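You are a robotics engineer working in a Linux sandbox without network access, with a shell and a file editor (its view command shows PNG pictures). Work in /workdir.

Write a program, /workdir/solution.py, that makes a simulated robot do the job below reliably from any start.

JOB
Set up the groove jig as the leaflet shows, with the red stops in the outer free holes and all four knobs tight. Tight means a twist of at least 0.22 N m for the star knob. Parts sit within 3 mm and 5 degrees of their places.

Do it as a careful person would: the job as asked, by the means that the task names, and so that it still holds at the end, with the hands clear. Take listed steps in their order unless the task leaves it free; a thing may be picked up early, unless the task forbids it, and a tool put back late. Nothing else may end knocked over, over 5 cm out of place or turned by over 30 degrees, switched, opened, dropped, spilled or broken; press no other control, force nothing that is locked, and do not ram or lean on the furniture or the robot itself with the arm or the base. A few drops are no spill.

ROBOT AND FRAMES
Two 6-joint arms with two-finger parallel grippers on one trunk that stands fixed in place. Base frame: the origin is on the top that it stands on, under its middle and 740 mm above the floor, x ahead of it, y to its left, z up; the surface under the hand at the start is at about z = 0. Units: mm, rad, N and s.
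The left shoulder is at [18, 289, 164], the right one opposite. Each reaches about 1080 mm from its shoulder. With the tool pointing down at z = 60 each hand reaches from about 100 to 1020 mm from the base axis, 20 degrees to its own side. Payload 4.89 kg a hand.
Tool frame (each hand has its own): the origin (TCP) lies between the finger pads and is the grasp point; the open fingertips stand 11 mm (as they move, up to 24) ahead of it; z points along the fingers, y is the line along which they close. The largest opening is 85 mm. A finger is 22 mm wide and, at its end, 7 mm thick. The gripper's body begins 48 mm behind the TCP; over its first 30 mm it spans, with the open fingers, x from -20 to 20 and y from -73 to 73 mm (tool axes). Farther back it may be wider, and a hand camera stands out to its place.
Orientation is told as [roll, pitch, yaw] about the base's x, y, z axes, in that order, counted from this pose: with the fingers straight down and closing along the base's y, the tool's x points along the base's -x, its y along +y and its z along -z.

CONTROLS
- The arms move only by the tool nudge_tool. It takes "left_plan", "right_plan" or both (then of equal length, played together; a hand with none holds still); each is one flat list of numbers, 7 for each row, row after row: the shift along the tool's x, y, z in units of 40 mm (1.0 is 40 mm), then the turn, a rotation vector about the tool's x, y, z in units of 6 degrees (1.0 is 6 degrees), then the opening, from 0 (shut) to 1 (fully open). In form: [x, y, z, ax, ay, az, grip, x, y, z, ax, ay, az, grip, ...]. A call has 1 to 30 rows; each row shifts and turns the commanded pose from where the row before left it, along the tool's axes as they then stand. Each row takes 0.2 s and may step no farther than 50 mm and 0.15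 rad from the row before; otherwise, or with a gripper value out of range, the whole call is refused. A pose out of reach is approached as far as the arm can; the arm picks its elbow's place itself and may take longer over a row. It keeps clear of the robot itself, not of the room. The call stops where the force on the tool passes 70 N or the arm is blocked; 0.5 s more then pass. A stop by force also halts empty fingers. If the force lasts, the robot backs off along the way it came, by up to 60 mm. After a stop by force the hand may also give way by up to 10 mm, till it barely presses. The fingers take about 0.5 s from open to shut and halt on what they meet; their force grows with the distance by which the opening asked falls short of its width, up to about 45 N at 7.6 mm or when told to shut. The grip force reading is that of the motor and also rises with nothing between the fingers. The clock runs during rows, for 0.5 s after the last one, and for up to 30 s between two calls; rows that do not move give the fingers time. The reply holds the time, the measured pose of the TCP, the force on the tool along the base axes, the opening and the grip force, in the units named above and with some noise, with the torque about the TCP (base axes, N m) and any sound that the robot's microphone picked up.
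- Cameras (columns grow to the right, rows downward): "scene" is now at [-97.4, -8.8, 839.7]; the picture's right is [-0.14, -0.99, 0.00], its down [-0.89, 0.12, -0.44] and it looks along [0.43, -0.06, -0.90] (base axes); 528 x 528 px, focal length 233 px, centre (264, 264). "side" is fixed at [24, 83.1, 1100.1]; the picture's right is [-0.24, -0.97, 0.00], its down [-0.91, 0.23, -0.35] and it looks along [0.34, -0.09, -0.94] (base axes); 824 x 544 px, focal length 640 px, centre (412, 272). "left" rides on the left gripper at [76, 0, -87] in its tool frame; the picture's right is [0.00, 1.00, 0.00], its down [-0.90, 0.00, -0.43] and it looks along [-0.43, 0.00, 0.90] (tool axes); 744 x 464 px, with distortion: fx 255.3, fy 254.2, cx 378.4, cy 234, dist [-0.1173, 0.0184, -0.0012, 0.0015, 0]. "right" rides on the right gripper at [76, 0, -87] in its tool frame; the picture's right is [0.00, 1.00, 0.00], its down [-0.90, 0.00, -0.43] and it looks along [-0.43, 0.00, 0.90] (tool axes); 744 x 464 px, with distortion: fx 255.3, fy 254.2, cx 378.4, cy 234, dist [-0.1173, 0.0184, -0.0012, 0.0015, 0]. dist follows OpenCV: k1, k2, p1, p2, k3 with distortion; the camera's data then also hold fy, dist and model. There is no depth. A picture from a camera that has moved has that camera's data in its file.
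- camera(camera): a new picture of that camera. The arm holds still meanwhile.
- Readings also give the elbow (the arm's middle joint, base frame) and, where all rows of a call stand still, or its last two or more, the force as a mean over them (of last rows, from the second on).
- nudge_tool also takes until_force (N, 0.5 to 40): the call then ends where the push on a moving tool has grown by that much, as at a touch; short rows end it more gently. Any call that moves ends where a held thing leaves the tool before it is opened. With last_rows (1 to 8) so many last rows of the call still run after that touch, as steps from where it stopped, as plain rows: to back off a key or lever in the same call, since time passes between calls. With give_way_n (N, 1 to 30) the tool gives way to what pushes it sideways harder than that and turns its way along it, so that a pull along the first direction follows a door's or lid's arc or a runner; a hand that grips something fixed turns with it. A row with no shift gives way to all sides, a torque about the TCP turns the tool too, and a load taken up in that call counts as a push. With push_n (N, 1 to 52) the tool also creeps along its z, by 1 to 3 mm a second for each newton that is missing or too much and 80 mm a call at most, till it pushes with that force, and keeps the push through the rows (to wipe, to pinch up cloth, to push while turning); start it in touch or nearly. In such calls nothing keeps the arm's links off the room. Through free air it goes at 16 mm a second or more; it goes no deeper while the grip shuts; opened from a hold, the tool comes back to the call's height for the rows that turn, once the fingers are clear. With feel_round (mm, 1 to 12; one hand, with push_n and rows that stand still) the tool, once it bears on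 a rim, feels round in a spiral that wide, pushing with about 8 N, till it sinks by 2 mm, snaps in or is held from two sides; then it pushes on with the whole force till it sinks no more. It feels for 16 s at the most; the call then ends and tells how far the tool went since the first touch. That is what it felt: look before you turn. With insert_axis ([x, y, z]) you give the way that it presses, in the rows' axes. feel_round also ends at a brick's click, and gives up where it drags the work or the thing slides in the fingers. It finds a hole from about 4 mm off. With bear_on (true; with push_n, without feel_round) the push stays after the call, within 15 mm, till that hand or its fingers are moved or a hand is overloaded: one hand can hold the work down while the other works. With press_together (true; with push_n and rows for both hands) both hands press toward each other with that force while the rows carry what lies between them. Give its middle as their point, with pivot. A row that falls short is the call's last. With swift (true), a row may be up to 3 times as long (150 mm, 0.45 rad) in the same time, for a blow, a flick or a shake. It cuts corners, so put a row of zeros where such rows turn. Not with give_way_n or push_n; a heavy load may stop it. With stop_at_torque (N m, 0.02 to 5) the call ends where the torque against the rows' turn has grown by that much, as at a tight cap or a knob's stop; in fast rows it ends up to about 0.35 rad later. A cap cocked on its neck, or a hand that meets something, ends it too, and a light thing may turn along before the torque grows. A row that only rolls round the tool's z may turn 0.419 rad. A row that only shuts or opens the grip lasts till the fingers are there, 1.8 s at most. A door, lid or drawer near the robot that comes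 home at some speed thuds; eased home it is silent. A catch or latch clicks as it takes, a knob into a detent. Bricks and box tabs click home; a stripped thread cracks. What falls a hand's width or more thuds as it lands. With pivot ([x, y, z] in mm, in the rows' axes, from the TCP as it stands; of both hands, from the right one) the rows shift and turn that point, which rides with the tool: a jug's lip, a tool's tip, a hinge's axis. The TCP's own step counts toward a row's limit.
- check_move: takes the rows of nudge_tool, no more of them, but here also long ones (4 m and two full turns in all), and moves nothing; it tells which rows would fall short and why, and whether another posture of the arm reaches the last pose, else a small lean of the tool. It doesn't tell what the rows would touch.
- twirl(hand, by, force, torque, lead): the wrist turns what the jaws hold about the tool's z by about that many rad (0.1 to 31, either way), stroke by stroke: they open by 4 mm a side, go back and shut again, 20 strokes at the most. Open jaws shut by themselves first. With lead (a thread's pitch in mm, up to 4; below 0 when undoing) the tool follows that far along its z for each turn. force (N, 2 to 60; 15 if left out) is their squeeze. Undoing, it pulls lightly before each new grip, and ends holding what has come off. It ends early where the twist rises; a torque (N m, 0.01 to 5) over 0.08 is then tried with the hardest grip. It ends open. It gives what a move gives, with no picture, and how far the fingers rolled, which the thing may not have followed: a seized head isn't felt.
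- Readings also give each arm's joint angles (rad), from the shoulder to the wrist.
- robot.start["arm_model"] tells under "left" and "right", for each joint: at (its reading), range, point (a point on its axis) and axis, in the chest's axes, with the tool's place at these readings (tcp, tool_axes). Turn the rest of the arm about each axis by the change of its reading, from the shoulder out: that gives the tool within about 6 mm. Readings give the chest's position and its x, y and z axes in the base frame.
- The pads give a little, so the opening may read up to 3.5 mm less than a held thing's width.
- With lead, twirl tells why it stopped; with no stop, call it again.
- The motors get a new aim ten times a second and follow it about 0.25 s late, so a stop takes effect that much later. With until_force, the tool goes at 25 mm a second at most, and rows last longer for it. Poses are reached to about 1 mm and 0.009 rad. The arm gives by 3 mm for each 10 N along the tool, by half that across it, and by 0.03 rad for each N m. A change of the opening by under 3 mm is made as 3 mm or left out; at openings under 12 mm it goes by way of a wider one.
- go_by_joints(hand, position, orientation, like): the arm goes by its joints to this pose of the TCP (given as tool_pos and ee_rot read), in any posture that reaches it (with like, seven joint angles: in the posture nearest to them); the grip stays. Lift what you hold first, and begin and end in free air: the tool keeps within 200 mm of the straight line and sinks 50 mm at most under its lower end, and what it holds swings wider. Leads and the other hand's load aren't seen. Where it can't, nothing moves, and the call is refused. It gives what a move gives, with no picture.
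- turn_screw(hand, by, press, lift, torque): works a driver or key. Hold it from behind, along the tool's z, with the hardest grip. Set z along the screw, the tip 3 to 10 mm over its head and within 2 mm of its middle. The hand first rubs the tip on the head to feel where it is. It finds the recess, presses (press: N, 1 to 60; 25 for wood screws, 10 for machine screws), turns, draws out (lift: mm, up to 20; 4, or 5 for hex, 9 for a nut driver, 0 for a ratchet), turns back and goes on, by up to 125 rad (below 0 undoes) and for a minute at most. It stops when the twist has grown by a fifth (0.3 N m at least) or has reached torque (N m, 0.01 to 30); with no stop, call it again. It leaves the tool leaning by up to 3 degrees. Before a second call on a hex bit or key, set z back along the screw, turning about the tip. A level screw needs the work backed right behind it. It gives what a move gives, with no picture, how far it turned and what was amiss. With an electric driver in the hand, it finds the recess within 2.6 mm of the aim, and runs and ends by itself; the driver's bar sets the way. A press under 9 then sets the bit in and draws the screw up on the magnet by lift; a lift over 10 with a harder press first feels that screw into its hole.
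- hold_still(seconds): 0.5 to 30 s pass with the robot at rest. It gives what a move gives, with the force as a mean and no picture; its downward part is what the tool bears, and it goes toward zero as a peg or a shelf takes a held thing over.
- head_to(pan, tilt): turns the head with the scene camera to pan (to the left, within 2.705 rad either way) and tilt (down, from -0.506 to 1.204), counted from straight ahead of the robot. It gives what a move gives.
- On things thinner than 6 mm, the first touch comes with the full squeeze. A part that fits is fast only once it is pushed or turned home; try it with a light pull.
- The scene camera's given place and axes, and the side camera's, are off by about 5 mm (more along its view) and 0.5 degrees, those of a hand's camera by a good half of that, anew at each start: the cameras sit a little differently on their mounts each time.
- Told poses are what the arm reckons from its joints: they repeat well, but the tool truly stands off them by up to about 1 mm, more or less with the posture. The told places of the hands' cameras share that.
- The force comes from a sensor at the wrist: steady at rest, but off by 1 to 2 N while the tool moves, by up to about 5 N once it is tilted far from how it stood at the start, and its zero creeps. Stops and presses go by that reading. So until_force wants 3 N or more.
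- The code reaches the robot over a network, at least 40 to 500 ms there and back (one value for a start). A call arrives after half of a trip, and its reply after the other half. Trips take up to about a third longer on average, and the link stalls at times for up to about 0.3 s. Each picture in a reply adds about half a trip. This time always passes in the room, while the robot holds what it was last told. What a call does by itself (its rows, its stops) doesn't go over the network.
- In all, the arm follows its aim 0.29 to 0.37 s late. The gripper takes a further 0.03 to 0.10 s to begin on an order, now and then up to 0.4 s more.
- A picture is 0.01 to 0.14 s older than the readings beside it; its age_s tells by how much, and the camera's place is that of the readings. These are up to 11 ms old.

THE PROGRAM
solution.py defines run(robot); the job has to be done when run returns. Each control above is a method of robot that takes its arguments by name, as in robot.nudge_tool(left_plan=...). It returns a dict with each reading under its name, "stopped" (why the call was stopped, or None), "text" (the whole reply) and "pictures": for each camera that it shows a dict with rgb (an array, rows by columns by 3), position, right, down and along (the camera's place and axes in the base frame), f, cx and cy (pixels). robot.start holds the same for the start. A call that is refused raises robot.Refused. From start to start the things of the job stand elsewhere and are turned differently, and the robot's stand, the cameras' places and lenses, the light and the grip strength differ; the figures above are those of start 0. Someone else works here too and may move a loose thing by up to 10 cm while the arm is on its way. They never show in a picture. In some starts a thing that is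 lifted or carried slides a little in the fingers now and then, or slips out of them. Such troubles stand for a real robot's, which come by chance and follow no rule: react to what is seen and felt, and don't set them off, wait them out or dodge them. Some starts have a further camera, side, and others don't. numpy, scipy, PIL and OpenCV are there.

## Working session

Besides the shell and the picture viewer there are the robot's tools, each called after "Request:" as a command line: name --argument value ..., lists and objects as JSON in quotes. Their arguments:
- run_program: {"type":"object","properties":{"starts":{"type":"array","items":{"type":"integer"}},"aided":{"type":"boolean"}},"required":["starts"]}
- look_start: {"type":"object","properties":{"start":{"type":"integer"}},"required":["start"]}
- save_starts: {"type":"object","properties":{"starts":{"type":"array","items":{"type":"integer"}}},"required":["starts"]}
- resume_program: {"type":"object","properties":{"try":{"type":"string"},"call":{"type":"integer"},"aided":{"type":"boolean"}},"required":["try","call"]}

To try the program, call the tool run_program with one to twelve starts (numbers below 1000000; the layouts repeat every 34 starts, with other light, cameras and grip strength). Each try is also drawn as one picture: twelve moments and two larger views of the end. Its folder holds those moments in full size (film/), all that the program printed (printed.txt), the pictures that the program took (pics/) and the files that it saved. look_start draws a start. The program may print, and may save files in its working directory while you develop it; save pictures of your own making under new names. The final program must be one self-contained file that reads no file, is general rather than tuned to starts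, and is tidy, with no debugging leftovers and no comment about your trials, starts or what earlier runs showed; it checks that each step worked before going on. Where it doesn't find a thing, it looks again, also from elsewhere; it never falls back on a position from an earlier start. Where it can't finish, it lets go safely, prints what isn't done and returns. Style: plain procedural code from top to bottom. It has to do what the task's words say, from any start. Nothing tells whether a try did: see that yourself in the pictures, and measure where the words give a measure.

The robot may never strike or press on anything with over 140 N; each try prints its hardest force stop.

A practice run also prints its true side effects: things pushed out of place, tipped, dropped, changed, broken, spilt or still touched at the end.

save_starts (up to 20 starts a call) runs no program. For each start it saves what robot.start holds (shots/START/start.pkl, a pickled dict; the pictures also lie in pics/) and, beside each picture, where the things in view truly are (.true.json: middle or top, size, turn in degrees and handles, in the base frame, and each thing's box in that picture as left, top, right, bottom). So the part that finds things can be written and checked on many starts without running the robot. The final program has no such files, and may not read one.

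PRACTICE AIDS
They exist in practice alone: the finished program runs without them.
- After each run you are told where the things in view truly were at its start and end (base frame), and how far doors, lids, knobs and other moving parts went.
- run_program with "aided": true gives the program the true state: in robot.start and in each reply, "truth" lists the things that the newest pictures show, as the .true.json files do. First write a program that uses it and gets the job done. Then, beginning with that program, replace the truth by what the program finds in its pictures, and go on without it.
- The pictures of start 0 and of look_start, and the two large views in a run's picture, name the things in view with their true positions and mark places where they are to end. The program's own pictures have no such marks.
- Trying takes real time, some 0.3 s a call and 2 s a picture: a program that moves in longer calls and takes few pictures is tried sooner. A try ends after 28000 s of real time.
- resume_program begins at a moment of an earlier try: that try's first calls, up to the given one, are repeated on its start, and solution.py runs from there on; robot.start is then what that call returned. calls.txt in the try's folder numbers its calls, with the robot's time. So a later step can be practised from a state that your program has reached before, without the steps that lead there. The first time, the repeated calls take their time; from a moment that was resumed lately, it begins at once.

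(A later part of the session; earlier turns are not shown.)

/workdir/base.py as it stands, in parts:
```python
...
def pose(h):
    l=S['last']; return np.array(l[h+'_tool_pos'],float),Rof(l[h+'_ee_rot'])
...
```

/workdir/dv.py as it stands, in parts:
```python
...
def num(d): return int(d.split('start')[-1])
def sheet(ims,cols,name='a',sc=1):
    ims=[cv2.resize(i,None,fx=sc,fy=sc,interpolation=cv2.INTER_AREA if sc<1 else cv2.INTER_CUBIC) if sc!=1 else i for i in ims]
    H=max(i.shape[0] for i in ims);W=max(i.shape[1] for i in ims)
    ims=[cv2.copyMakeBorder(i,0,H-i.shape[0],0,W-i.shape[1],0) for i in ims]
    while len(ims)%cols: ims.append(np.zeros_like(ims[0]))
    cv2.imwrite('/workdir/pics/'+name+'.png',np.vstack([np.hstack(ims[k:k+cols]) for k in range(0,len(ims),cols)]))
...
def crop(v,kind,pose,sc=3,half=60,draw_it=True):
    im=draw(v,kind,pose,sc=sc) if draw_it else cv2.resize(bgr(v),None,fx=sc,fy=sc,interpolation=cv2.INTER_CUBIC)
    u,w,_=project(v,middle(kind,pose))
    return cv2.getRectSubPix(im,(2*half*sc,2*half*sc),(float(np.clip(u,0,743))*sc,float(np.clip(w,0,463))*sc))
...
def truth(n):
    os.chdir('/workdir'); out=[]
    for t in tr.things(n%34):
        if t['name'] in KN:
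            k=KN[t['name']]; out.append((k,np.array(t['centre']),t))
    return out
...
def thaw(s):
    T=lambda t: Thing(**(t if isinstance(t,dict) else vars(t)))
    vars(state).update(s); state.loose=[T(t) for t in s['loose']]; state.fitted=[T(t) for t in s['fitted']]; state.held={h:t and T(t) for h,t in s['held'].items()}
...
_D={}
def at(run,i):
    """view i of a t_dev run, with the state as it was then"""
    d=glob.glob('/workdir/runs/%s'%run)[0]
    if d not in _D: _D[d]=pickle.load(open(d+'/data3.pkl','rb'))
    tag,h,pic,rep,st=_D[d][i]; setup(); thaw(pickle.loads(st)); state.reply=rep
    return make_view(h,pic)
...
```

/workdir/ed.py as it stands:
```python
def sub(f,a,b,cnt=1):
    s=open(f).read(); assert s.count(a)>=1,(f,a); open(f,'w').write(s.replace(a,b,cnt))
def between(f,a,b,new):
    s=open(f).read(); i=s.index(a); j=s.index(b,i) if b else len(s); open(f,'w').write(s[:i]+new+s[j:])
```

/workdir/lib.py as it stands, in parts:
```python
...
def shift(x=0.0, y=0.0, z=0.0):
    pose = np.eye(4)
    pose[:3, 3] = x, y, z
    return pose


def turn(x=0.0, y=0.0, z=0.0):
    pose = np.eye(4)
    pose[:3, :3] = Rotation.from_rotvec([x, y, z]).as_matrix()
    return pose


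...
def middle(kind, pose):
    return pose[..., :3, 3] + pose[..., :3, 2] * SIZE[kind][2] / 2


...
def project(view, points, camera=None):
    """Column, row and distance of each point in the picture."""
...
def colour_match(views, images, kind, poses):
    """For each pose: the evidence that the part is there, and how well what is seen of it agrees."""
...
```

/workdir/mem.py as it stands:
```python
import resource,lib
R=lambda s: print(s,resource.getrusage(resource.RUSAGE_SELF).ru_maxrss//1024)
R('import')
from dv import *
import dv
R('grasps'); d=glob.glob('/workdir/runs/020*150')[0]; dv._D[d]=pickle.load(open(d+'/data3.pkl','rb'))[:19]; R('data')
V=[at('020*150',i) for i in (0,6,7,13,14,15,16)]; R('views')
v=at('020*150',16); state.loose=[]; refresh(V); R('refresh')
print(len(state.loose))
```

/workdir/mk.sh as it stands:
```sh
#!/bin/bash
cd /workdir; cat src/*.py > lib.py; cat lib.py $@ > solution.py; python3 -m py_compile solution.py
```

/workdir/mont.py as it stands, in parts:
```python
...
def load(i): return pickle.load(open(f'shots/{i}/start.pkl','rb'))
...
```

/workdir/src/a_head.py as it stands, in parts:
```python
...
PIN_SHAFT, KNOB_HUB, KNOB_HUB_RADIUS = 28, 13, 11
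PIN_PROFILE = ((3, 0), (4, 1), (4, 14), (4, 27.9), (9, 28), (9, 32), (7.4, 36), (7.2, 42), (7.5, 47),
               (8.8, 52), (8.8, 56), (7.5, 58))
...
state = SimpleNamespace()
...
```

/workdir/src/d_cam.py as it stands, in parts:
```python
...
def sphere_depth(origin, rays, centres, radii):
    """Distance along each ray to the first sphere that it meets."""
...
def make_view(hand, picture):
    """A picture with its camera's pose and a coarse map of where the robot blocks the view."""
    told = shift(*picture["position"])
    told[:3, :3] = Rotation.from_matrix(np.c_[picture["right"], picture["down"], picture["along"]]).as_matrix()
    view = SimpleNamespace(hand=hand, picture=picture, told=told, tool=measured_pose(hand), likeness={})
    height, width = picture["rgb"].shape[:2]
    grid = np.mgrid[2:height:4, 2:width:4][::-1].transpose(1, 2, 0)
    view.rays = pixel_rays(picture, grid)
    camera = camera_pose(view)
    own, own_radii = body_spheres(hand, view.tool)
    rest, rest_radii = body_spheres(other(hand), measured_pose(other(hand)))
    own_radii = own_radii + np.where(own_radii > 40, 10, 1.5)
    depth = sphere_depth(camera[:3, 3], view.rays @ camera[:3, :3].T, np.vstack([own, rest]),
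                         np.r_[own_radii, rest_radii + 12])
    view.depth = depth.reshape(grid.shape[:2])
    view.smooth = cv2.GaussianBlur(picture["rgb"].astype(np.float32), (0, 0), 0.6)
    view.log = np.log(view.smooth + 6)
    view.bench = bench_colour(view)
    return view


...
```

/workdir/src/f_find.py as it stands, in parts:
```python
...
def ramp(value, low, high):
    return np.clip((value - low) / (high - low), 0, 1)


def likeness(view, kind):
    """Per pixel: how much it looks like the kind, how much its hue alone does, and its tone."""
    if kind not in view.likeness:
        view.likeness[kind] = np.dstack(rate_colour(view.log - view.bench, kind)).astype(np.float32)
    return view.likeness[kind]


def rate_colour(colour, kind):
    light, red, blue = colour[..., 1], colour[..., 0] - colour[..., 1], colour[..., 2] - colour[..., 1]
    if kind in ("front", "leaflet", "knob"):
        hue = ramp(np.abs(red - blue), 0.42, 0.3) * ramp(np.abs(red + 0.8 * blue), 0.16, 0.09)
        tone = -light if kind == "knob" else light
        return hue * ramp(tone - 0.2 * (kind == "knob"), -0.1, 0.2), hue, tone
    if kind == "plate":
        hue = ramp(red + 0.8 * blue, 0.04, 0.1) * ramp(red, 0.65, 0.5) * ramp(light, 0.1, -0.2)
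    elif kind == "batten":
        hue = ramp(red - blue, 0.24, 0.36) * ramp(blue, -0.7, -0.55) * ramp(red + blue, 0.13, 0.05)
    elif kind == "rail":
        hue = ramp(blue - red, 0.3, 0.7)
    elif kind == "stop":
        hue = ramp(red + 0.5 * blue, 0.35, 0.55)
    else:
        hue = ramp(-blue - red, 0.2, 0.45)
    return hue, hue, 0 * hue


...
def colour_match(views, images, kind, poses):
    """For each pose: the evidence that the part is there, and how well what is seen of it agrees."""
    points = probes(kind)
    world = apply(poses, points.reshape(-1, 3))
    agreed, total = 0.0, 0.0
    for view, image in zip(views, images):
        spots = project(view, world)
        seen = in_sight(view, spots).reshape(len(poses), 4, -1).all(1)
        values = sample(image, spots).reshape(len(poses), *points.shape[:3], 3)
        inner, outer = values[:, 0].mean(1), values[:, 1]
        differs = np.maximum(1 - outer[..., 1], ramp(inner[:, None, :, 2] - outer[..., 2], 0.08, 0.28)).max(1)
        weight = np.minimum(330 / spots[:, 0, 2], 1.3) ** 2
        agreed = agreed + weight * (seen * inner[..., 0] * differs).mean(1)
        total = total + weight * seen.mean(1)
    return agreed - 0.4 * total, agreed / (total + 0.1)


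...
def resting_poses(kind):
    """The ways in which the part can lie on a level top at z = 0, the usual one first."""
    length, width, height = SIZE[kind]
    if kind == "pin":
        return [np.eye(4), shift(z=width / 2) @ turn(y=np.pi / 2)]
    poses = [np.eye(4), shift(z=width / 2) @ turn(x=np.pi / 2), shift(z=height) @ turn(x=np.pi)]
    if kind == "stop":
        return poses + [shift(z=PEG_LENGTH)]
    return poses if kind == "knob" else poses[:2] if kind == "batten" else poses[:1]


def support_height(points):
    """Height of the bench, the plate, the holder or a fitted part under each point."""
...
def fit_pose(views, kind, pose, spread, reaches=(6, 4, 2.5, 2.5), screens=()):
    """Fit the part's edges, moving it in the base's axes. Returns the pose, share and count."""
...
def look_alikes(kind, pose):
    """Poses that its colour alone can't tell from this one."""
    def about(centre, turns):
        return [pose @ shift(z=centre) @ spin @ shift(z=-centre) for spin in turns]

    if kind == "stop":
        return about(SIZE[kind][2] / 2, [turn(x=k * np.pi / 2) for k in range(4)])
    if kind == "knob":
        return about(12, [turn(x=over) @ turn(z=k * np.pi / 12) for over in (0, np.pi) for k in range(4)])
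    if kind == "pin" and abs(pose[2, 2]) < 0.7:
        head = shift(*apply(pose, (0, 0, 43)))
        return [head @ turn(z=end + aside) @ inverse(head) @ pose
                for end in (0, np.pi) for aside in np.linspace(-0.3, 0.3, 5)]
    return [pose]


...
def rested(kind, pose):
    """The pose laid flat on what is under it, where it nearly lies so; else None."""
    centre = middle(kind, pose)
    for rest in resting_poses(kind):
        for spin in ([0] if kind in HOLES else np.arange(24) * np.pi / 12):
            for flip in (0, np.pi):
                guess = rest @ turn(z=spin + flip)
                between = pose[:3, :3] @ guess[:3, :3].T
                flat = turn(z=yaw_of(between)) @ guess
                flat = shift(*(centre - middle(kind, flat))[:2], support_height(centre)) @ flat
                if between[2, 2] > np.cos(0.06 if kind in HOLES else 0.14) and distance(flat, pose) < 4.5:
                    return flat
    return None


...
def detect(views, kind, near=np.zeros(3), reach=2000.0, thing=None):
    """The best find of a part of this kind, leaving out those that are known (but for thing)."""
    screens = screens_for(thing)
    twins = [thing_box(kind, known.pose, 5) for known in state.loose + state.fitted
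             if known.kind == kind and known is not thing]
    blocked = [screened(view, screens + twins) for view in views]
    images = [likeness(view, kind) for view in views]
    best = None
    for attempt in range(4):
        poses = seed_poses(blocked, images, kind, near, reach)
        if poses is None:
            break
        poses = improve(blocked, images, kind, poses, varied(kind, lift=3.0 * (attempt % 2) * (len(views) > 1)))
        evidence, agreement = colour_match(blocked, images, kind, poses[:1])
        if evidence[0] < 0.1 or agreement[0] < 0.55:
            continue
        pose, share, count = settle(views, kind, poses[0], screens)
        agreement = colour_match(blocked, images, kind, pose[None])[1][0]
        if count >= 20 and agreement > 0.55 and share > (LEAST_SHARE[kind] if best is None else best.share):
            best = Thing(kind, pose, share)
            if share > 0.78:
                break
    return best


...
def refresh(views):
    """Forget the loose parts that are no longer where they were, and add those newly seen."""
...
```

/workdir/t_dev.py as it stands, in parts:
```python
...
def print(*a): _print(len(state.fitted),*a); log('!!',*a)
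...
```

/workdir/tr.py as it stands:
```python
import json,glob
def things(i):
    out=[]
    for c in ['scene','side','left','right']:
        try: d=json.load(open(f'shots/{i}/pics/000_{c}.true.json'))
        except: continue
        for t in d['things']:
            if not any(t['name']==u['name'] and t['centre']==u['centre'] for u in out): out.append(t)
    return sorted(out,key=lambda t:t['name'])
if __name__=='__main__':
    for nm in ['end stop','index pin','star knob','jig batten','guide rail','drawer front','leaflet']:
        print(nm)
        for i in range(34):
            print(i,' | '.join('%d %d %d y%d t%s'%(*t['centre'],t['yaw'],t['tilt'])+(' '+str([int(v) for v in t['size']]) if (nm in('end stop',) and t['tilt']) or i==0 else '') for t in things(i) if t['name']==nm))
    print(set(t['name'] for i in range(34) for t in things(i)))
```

View /workdir/pics/a.png

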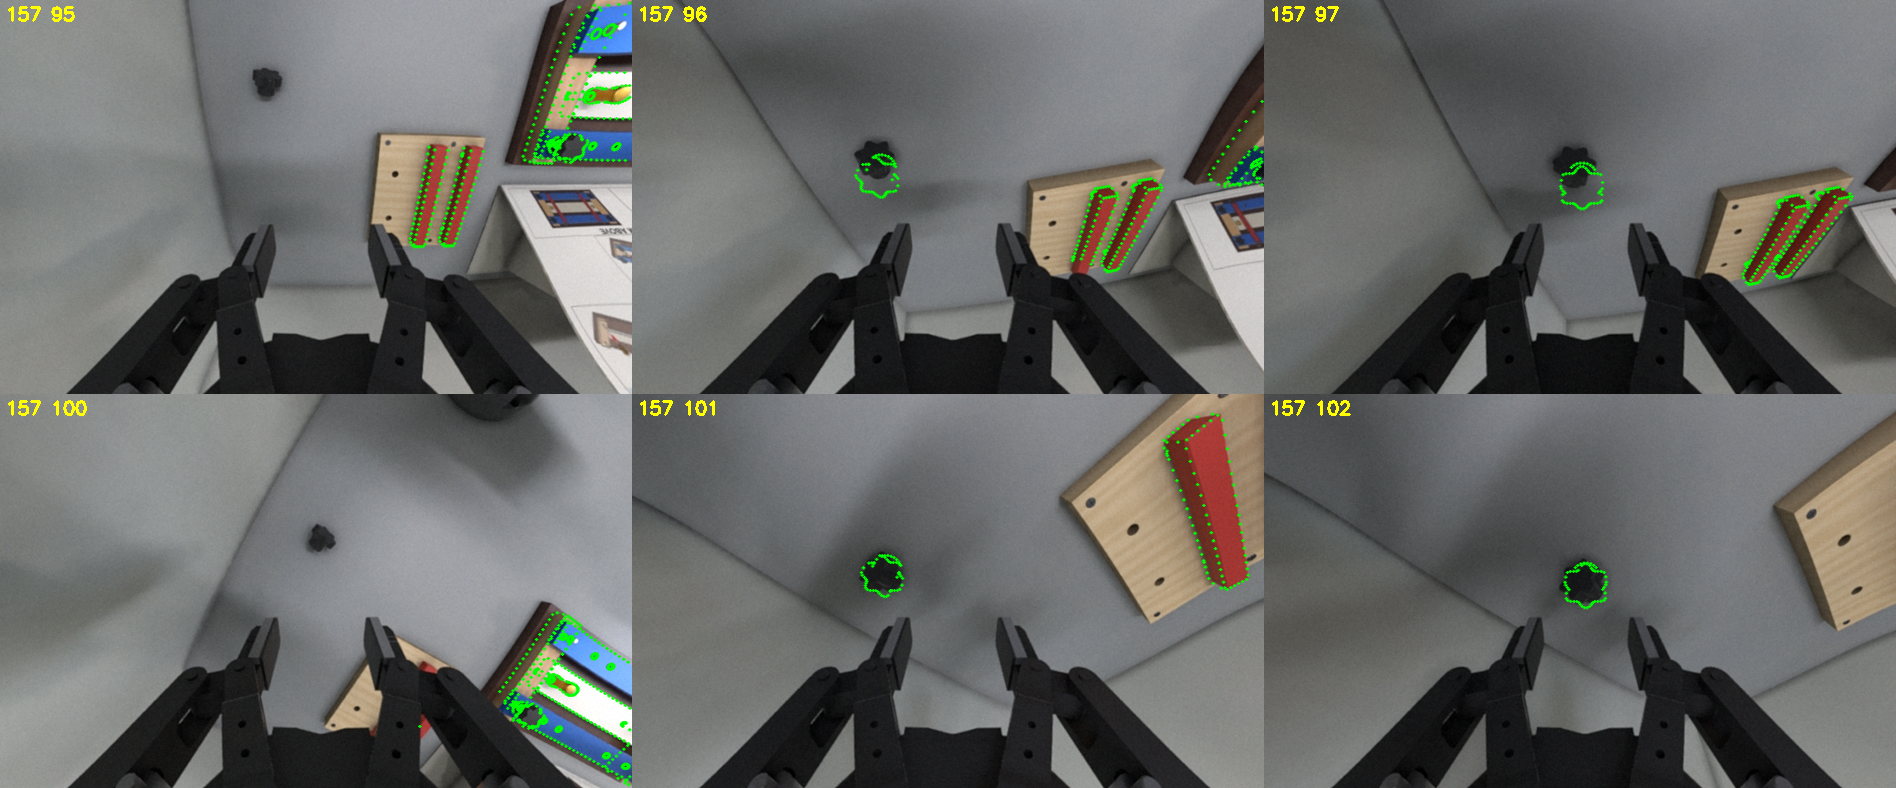

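```bash
cd /workdir && for s in 151 149 167 164 139 168 162; do echo == $s; grep -B3 "Trying again" runs/020_start$s/log.txt | grep -v "^--\|^  plate\|^  seated\|^#\|^  held" | cut -c1-190 | sed 's/; the commanded pose is now the measured one//' | head -16; done
```

```text
== 151
pick rail left [337. 387.  -0.] 0.95 [-0.2  0.2  0.2] 0.002 tilt 0.0 cost 0.82
  NO GRASP None 0.0 [0.4 0.4 3. ]
!! Trying again: the left hand got no grip on the rail. [view 54] [view 55]
pick knob left [ 321. -319.    2.] 0.86 [-5.4 -0.8 -1.9] 0.248 tilt 0.0 cost 2.12
!! Trying again: the knob does not lie as it was thought to. [view 68] [view 69]
== 149
  grasp 32.4 [ 0.3 -0.2  0.3] [-2.7, -1.6, 2.7] [view 87]
  put down [ 310.4 -554.5   12.7] True
!! Trying again: no way was found to take hold of a knob. [view 88] [view 89]
== 167
  put down [ 234.2 -190.    16.1] True [view 77] [view 78]
pick knob right [ 234. -190.    0.] 0.92 [6.4 9.  0. ] 0.088 tilt 0.0 cost 0.01
!! Trying again: the knob does not lie as it was thought to. [view 79] [view 80]
  put down [ 471.7 -378.1   12.2] True [view 88] [view 89]
pick knob left [ 472. -378.    0.] 0.86 [  2.6 -68.   -0. ] 0.005 tilt 0.0 cost 2.5
!! Trying again: the knob does not lie as it was thought to. [view 90] [view 91]
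== 164
pick pin right [  68. -317.   -0.] 0.7 [ 1.  -0.2  0. ] 0.001 tilt 0.7 cost 3.7
  NO GRASP fell short 38.0 [ 0.3  0.7 24.1]
!! Trying again: the right hand got no grip on the pin. [view 40] [view 41]
pick pin right [  69. -317.   -0.] 0.9 [-0.1  0.5  0. ] 0.008 tilt 0.87 cost 6.0
  NO GRASP fell short 38.0 [ 0.1 -0.1 47.8]
!! Trying again: the right hand got no grip on the pin. [view 51] [view 52]
== 139
pick rail left [331. 391.   0.] 1.0 [-0.5 -0.  -0.2] 0.001 tilt 0.0 cost 0.62
  grasp 38.0 [-0.1 -0.9  0.4] [0.2, 0.1, 0.1]
  STOP 217 stopped in row 6 (left hand): the held thing left the tool
!! Trying again: the rail slipped out of the left hand. [view 49] [view 50]
pick rail left [293. 292.   0.] 0.99 [-0.3 -0.2 -0.3] 0.002 tilt 0.0 cost 1.26
  NO GRASP None 0.0 [0.3 0.2 2.8]
!! Trying again: the left hand got no grip on the rail. [view 51] [view 52]
== 168
pick rail left [391. 230.   0.] 0.96 [-0.   0.   0.1] 0.001 tilt 0.0 cost 0.5
  NO GRASP stopped in row 12 (left hand): the force on the tool changed by as much as was asked; the commanded pose now lies on the row's line, as far along as the tool got 58.3 [0.5 0.8 4. 
!! Trying again: the left hand got no grip on the rail. [view 56] [view 57]
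  STOP 276 stopped in row 20 (left hand): the held thing left the tool
  SOUND 276 ['heard: thud']
  NO WAY left [334. -76. 115.] stopped in row 20 (left hand): the held thing left the tool
!! Trying again: the rail slipped out of the left hand.
k(308,-454,12|1.00|0.86) k(196,-397,12|1.00|0.83) k(618,-572,12|1.00|0.80) k(432,-322,12|1.00|0.80) s(547,-385,30|1.00|0.83) s(546,-335,30|1.00|0.83) r(266,-37,5|1.00|0.96)
SEARCH rail [view 66]
k(308,-454,12|1.00|0.86) k(196,-397,12|1.00|0.83) k(618,-572,12|1.00|0.80) k(432,-322,12|1.00|0.80) s(547,-385,30|1.00|0.83) s(546,-335,30|1.00|0.83) r(266,-37,5|1.00|0.96)
!! Trying again: no way was found to take hold of a rail.
k(308,-454,12|1.00|0.86) k(196,-397,12|1.00|0.83) k(618,-572,12|1.00|0.80) k(432,-322,12|1.00|0.80) s(547,-385,30|1.00|0.83) s(546,-335,30|1.00|0.83) r(266,-37,5|1.00|0.95)
SEARCH rail [view 69]
k(308,-454,12|1.00|0.86) k(196,-397,12|1.00|0.83) k(618,-572,12|1.00|0.80) k(432,-322,12|1.00|0.80) s(547,-385,30|1.00|0.83) s(546,-335,30|1.00|0.83) r(266,-37,5|1.00|0.95)
!! Trying again: no way was found to take hold of a rail.
k(308,-454,12|1.00|0.86) k(196,-397,12|1.00|0.83) k(618,-572,12|1.00|0.80) k(432,-322,12|1.00|0.80) s(547,-385,30|1.00|0.83) s(546,-335,30|1.00|0.83) r(266,-37,5|1.00|0.95)
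== 162
  grasp 52.0 [-0.4 -0.4  0.8] [0.2, -0.4, -1.3]
  STOP 129 stopped in row 10 (left hand): the held thing left the tool
  NO WAY left [396. -67.  95.] stopped in row 10 (left hand): the held thing left the tool
!! Trying again: the front slipped out of the left hand.
pick front left [451. 389.   0.] 0.99 [ 0.2 -0.1  0.1] 0.001 tilt 0.0 cost 0.3
  grasp 52.0 [-0.   0.3  0.5] [0.5, -0.4, 1.9]
  STOP 146 stopped in row 6 (left hand): the held thing left the tool
!! Trying again: the front slipped out of the left hand.
  grasp 38.1 [0.6 0.7 1.1] [-1.1, 0.0, 2.5]
  STOP 257 stopped in row 4 (left hand): the held thing left the tool
  NO WAY left [458. -76. 115.] stopped in row 4 (left hand): the held thing left the tool
!! Trying again: the rail slipped out of the left hand. [view 55] [view 56]
pick knob right [ 129. -576.    3.] 0.93 [-0.7 -1.1 -1.1] 0.076 tilt 0.56 cost 2.53
  NO GRASP None 0.0 [ 0.4  0.7 -0.5]
!! Trying again: the right hand got no grip on the knob. [view 81] [view 82]
pick knob right [ 128. -577.    2.] 0.9 [-77.7  36.8  -1.7] 0.197 tilt 0.52 cost 3.04
```

```bash
cd /workdir && grep -B16 -A3 "no way was found" runs/020_start149/log.txt | cut -c1-150; for s in 151 149 167 164 150 143 139; do tail -1 runs/020_start$s/log.txt; done; grep -h "seated" runs/020_*/log.txt | awk '{print $2, $NF}' | tr -d ']' | sort -n | head -8 | tr '\n' ';'; echo; grep -h "seated" runs/020_*/log.txt | awk '{print $NF}' | tr -d ']' | sort -n | tail -8 | tr '\n' ';'; echo; grep -c "lower stopped" runs/020_*/log.txt | tr '\n' ' '
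```

```text
  plate 1.0 10 [ 0.   -0.06  0.01] 0.0
  stud stopped in row 11 (r [ 0.3 -0.2  7.2] [ 0.3   2.   -0.1  -0.29 -0.01 -0.01]
  twirl None 17.628 [ 458.6 -225.9   88.7]
  twirl None 15.708 [ 457.4 -225.6   86.1]
  twirl the twist at the wrist rose to the torque asked for 4.433 [ 458.8 -225.9   85.3] [view 79] [view 80]
  plate 0.98 65 [ 0.14 -0.25 -0.11] -0.1
  seated 0.8 78 [-0.09  0.09  0.38] [0.4 0.4]
# 399 knob t=1227 real=1078
SEARCH knob [view 81] [view 82] [view 83]
s(547,-386,30|1.00|0.94) s(547,-336,30|1.00|0.90) k(148,-489,23|0.99|0.95)
SEARCH knob [view 84]
s(547,-386,30|1.00|0.94) s(547,-336,30|1.00|0.90) k(146,-489,12|1.00|0.97) [view 85] [view 86]
pick knob right [ 146. -489.    0.] 1.0 [0.3 0.3 0. ] 0.004 tilt 0.87 cost 8.43
  grasp 32.4 [ 0.3 -0.2  0.3] [-2.7, -1.6, 2.7] [view 87]
  held 0.93 0.93 [ 0.34 -0.04 -0.11] [ 0.     0.003 -0.   ]
  put down [ 310.4 -554.5   12.7] True
!! Trying again: no way was found to take hold of a knob. [view 88] [view 89]
pick knob right [ 310. -555.    0.] 0.88 [-0.  -0.1  0. ] 0.001 tilt 0.0 cost 0.01
  grasp 32.1 [ 0.3  0.3 -0.2] [-0.5, 0.5, 0.1] [view 90]
  held 0.78 0.78 [-0.15  0.05  0.74] [-0.    -0.007 -0.001]
# 589 end t=1596 real=1394
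# 696 end t=1735 real=1471
# 571 end t=1493 real=1308
# 702 end t=1619 real=1504
# 489 end t=1338 real=1216
# 492 end t=1333 real=1222
# 548 end t=1590 real=1354
0.7 0.6;0.7 1.5;0.71 0.7;0.72 0.1;0.73 0.2;0.73 0.4;0.73 0.5;0.73 0.6;
1.5;1.5;1.5;1.5;1.6;1.6;1.7;1.8;
runs/020_start139/log.txt:0 runs/020_start143/log.txt:0 runs/020_start149/log.txt:1 runs/020_start150/log.txt:0 runs/020_start151/log.txt:0 runs/020_start157/log.txt:0 runs/020_start162/log.txt:0 runs/020_start164/log.txt:0 runs/020_start167/log.txt:0 runs/020_start168/log.txt:0 
```

```bash
cd /workdir && python3 - <<'EOF'
from ed import *
f='src/f_find.py'
sub(f,'''        view.likeness[kind] = np.dstack(rate_colour(view.log - view.bench, kind)).astype(np.float32)
''','''        view.likeness = {kind: np.dstack(rate_colour(view.log - view.bench, kind)).astype(np.float32)}
''')
sub(f,'''    return poses if kind == "knob" else poses[:2] if kind == "batten" else poses[:1]
''','''    if kind == "knob":
        return poses + [shift(z=KNOB_HUB_RADIUS * np.sin(KNOB_KEEL)) @ turn(x=KNOB_KEEL)]
    return poses[:2] if kind == "batten" else poses[:1]
''')
sub(f,'''        return about(12, [turn(x=over) @ turn(z=k * np.pi / 12) for over in (0, np.pi) for k in range(4)])
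''','''        centre = middle(kind, pose)
        poses = [turn(z=yaw) @ rest for rest in resting_poses(kind)
                 for yaw in (np.arange(4) * np.pi / 12 if abs(rest[2, 2]) > 0.9 else np.arange(14) * np.pi / 7)]
        return [shift(*(centre - middle(kind, guess))[:2], max(centre[2] - 14, support_height(centre))) @ guess
                for guess in poses]
''')
sub(f,"lift=3.0 * (attempt % 2) * (len(views) > 1)","lift=3.0 * (attempt % 2) * (len(views) > 1 and kind != \"knob\")")
sub('src/a_head.py',"PIN_PROFILE = ","KNOB_KEEL = 1.2  # how far a knob leans when it lies on its hub and two lobes\nPIN_PROFILE = ")
f='src/d_cam.py'
sub(f,'''    depth = sphere_depth(camera[:3, 3], view.rays @ camera[:3, :3].T, np.vstack([own, rest]),
                         np.r_[own_radii, rest_radii + 12])
    view.depth = depth.reshape(grid.shape[:2])
''','''    centres, radii = np.vstack([own, rest]), np.r_[own_radii, rest_radii + 12]
    view.depth = np.array([sphere_depth(camera[:3, 3], row @ camera[:3, :3].T, centres, radii)
                           for row in view.rays.reshape(*grid.shape[:2], 3)])
''')
EOF
./mk.sh t_dev.py; cat > t1.py <<'EOF'
from dv import *
import time
ims=[]
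for ii in ((95,),(96,97),(100,),(101,102),(126,127)):
    V=[at('020*157',i) for i in ii]; state.loose=[t for t in state.loose if t.kind!='knob']
    t0=time.time(); t=detect(V,'knob'); 
    print(ii,t and (middle('knob',t.pose).round(1),round(t.share,2),np.degrees(np.arccos(t.pose[2,2])).round(1),t.pose[:3,2].round(2)),round(time.time()-t0,1))
    if t:
        p,s,c=fit_pose(V,'knob',t.pose,(3,3,3,.15,.15,.15)); print('   free',middle('knob',p).round(1),round(s,2),np.degrees(np.arccos(p[2,2])).round(1))
        ims+=[crop(v,'knob',t.pose,4,40) for v in V]
sheet(ims,4)
EOF
python3 t1.py && python3 mem.py
```

```text
(95,) (array([ 396.7, -504.2,   14.6]), np.float32(0.79), np.float64(68.8), array([-0.89,  0.26,  0.36])) 0.4
   free [ 396.7 -504.2   14.4] 0.8 67.3
(96, 97) (array([ 397. , -503.7,   14.6]), np.float32(0.87), np.float64(68.8), array([-0.9 ,  0.26,  0.36])) 2.4
   free [ 396.6 -503.6   15.1] 0.9 65.7
(100,) (array([ 397. , -503.9,   14.6]), np.float32(0.83), np.float64(68.8), array([-0.9 ,  0.26,  0.36])) 0.4
   free [ 397.1 -503.8   14.4] 0.83 67.5
(101, 102) None 2.4
(126, 127) (array([ 397. , -504. ,   14.6]), np.float32(0.83), np.float64(68.8), array([-0.9 ,  0.26,  0.36])) 2.3
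   free [ 396.9 -503.9   14.7] 0.91 66.1
import 90
grasps 96
data 196
views 196
refresh 294
13
```

```bash
cd /workdir && sed -i 's/^KNOB_KEEL = 1.2 /KNOB_KEEL = 1.16/' src/a_head.py && sed -i 's/^KNOB_KEEL = 1.16 #/KNOB_KEEL = 1.16  #/' src/a_head.py && ./mk.sh t_dev.py; cat > t1.py <<'EOF'
from dv import *
V=[at('020*157',i) for i in (96,97)]; state.loose=[t for t in state.loose if t.kind!='knob']
t=detect(V,'knob'); ims=[]
for ii in ((101,102),(129,130),(132,133)):
    V=[at('020*157',i) for i in ii]; state.loose=[u for u in state.loose if u.kind!='knob']
    p,s,c=fit_pose(V,'knob',t.pose,(3,3,3,.05,.05,.05)); I=[likeness(v,'knob') for v in V]
    print(round(s,2),c,colour_match(V,I,'knob',p[None]),[ (u and round(float(u.share),2)) for u in [detect(V,'knob') for _ in range(3)]])
    ims+=[crop(v,'knob',p,4,40) for v in V]
    for v,im in zip(V,I):
        u,w,_=project(v,middle('knob',p)); ims.append(cv2.resize(cv2.getRectSubPix(np.uint8(np.clip(im*(255,255,100),0,255)),(80,80),(float(u),float(w))),None,fx=4,fy=4))
sheet(ims,4)
EOF
python3 t1.py
```

```text
0.86 96 (array([1.98636078]), array([0.95929907])) [None, None, None]
0.83 94 (array([2.00726133]), array([0.96530498])) [0.8, 0.82, 0.8]
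0.8 91 (array([1.98181938]), array([0.95799408])) [0.81, 0.81, 0.81]
```

```bash
cd /workdir && cat > t1.py <<'EOF'
from dv import *
import lib
V=[at('020*157',i) for i in (101,102)]; state.loose=[t for t in state.loose if t.kind!='knob']
_s=lib.settle
def s(views,kind,pose,screens):
    r=_s(views,kind,pose,screens); print(middle(kind,pose).round(1),pose[:3,2].round(2),'->',middle(kind,r[0]).round(1),r[0][:3,2].round(2),r[1:]); return r
lib.settle=s
_i=lib.improve
def im(views,images,kind,poses,vary):
    r=_i(views,images,kind,poses,vary); print('colour',middle(kind,r[0]).round(1),colour_match(views,images,kind,r[:1])); return r
lib.improve=im
detect(V,'knob')
EOF
python3 t1.py
```

```text
colour [ 385.6 -504.4   16. ] (array([2.028]), array([0.97126437]))
[ 385.6 -504.4   16. ] [-0.87 -0.49  0.  ] -> [ 389.  -503.5   12. ] [ 0. -0.  1.] (np.float32(0.38427606), 40)
colour [ 385.9 -501.6   16. ] (array([2.028]), array([0.97126437]))
[ 385.9 -501.6   16. ] [-0.98 -0.2   0.  ] -> [ 389.  -503.6   12. ] [0. 0. 1.] (np.float32(0.3772789), 39)
colour [ 385.4 -504.9   16. ] (array([2.028]), array([0.97126437]))
[ 385.4 -504.9   16. ] [-0.89 -0.45  0.  ] -> [ 389.  -503.6   12. ] [0. 0. 1.] (np.float32(0.3907406), 41)
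colour [ 390.3 -506.7   12. ] (array([2.028]), array([0.97126437]))
[ 390.3 -506.7   12. ] [0. 0. 1.] -> [ 392.  -505.3   16. ] [ 0.06  1.   -0.  ] (np.float32(0.41783243), 47)
```

View /workdir/pics/a.png

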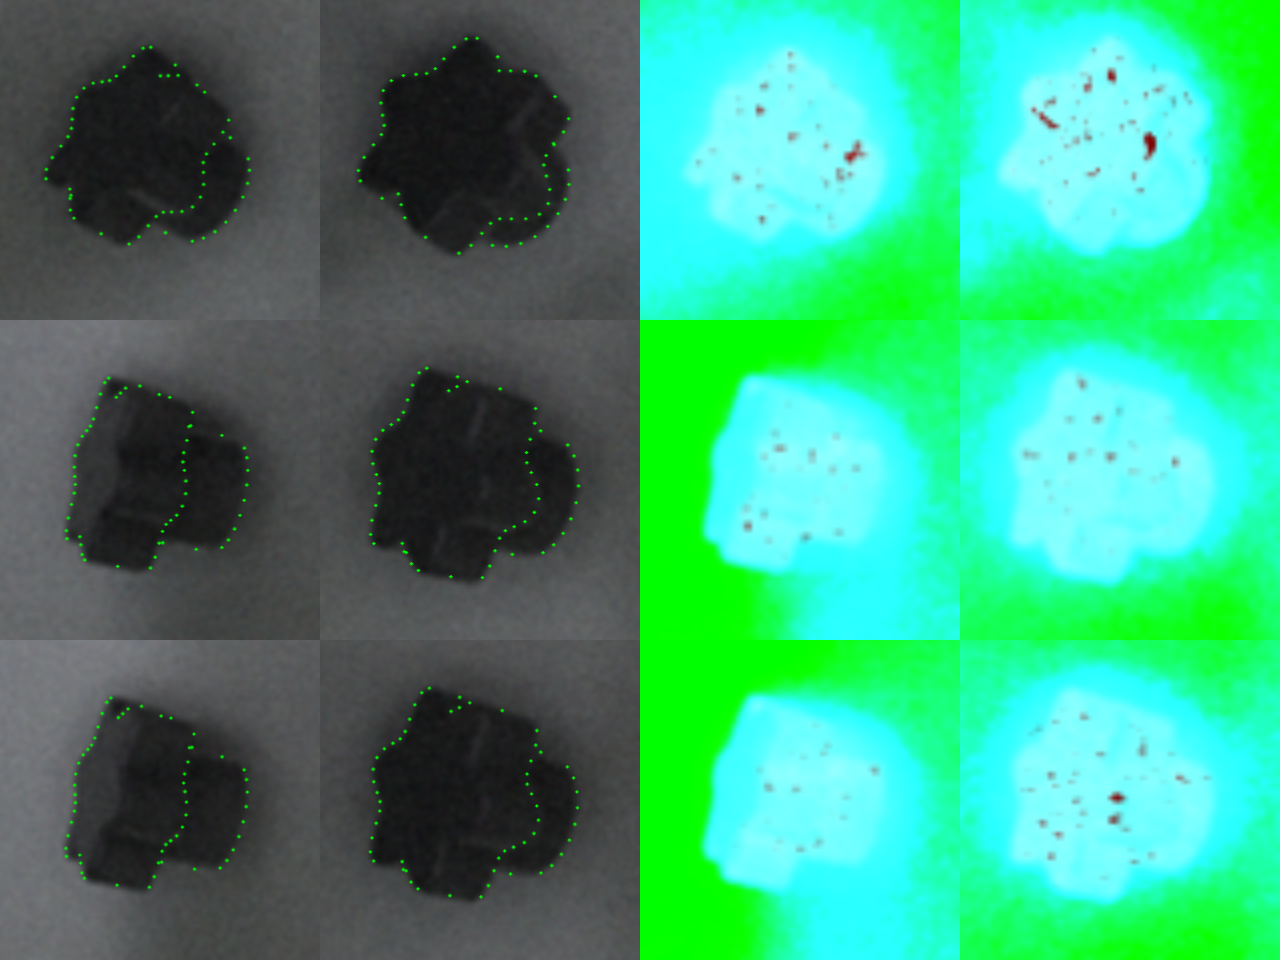

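```bash
cd /workdir && python3 - <<'EOF'
from ed import *
f='src/f_find.py'
sub(f,'''        hue = ramp(np.abs(red - blue), 0.42, 0.3) *''','''        red, blue = cv2.blur(red, (3, 3)), cv2.blur(blue, (3, 3))
        hue = ramp(np.abs(red - blue), 0.42, 0.3) *''')
sub(f,'''        differs = np.maximum(1 - outer[..., 1], ramp(inner[:, None, :, 2] - outer[..., 2], 0.08, 0.28)).max(1)
''','''        contrast = np.interp(inner[:, None, :, 2] - outer[..., 2], (0.08, 0.28, 1.0), (0, 0.85, 1.1))
        differs = np.maximum(1 - outer[..., 1], contrast).max(1)
''')
EOF
./mk.sh t_dev.py; python3 t1.py; cat > ev_survey.py <<'EOF'
import sys,time,dv
from dv import *
# detection on the survey views of t_dev runs, against the truth
for d in sorted(glob.glob('/workdir/runs/%s_*/data3.pkl'%sys.argv[1])):
    d=os.path.dirname(d); r=os.path.basename(d); D=dv._D[d]=pickle.load(open(d+'/data3.pkl','rb'))
    n=sum(x[0]=='' for x in D); st=[pickle.loads(x[4]) for x in D[:n+1]]
    ids=[0]+[i for i in range(1,n) if not np.allclose(st[i]['mount'][D[i][1]],np.eye(4))]
    V=[]
    for i in ids: V.append(at(r,i))
    thaw(st[n]); state.loose=[]; t0=time.time(); refresh(V); out=[]
    T=truth(num(d))
    for k,c,_ in T:
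        e=min([(np.linalg.norm((middle(k,t.pose)-c)[:2]),middle(k,t.pose)[2]-c[2]-4*(k=='stop'),t.share) for t in state.loose if t.kind==k]+[(999,0,0)])
        if e[0]>3 or abs(e[1])>4.5: out.append('%s(%d,%d):%.0f,%.0f,%.2f'%(k,c[0],c[1],*e))
    print(r,len(state.loose),len(T),'%.0fs'%(time.time()-t0),out,flush=True); dv._D.clear()
EOF
python3 ev_survey.py 020 > /tmp/a & python3 ev_survey.py 018; wait; cat /tmp/a
```

```text
colour [ 394.2 -502.4   14.9] (array([2.3310159]), array([1.0583379]))
[ 394.2 -502.4   14.9] [-0.43  0.81  0.4 ] -> [ 396.9 -503.6   14.9] [-0.88  0.25  0.4 ] (np.float32(0.8445002), 94)
018_start102 13 12 30s []
018_start104 13 13 18s ['stop(470,150):5,-4,0.70']
018_start106 13 13 19s ['stop(520,-235):2,-9,0.79']
018_start110 13 13 16s []
018_start117 13 13 24s []
018_start123 12 13 20s ['knob(158,-369):234,0,0.82']
020_start139 13 13 16s []
020_start143 13 12 22s []
020_start149 13 13 18s []
020_start150 13 13 17s []
020_start151 13 13 29s []
020_start157 13 13 21s []
020_start162 13 13 16s []
020_start164 13 12 18s []
020_start167 13 13 16s []
020_start168 13 13 14s []
```

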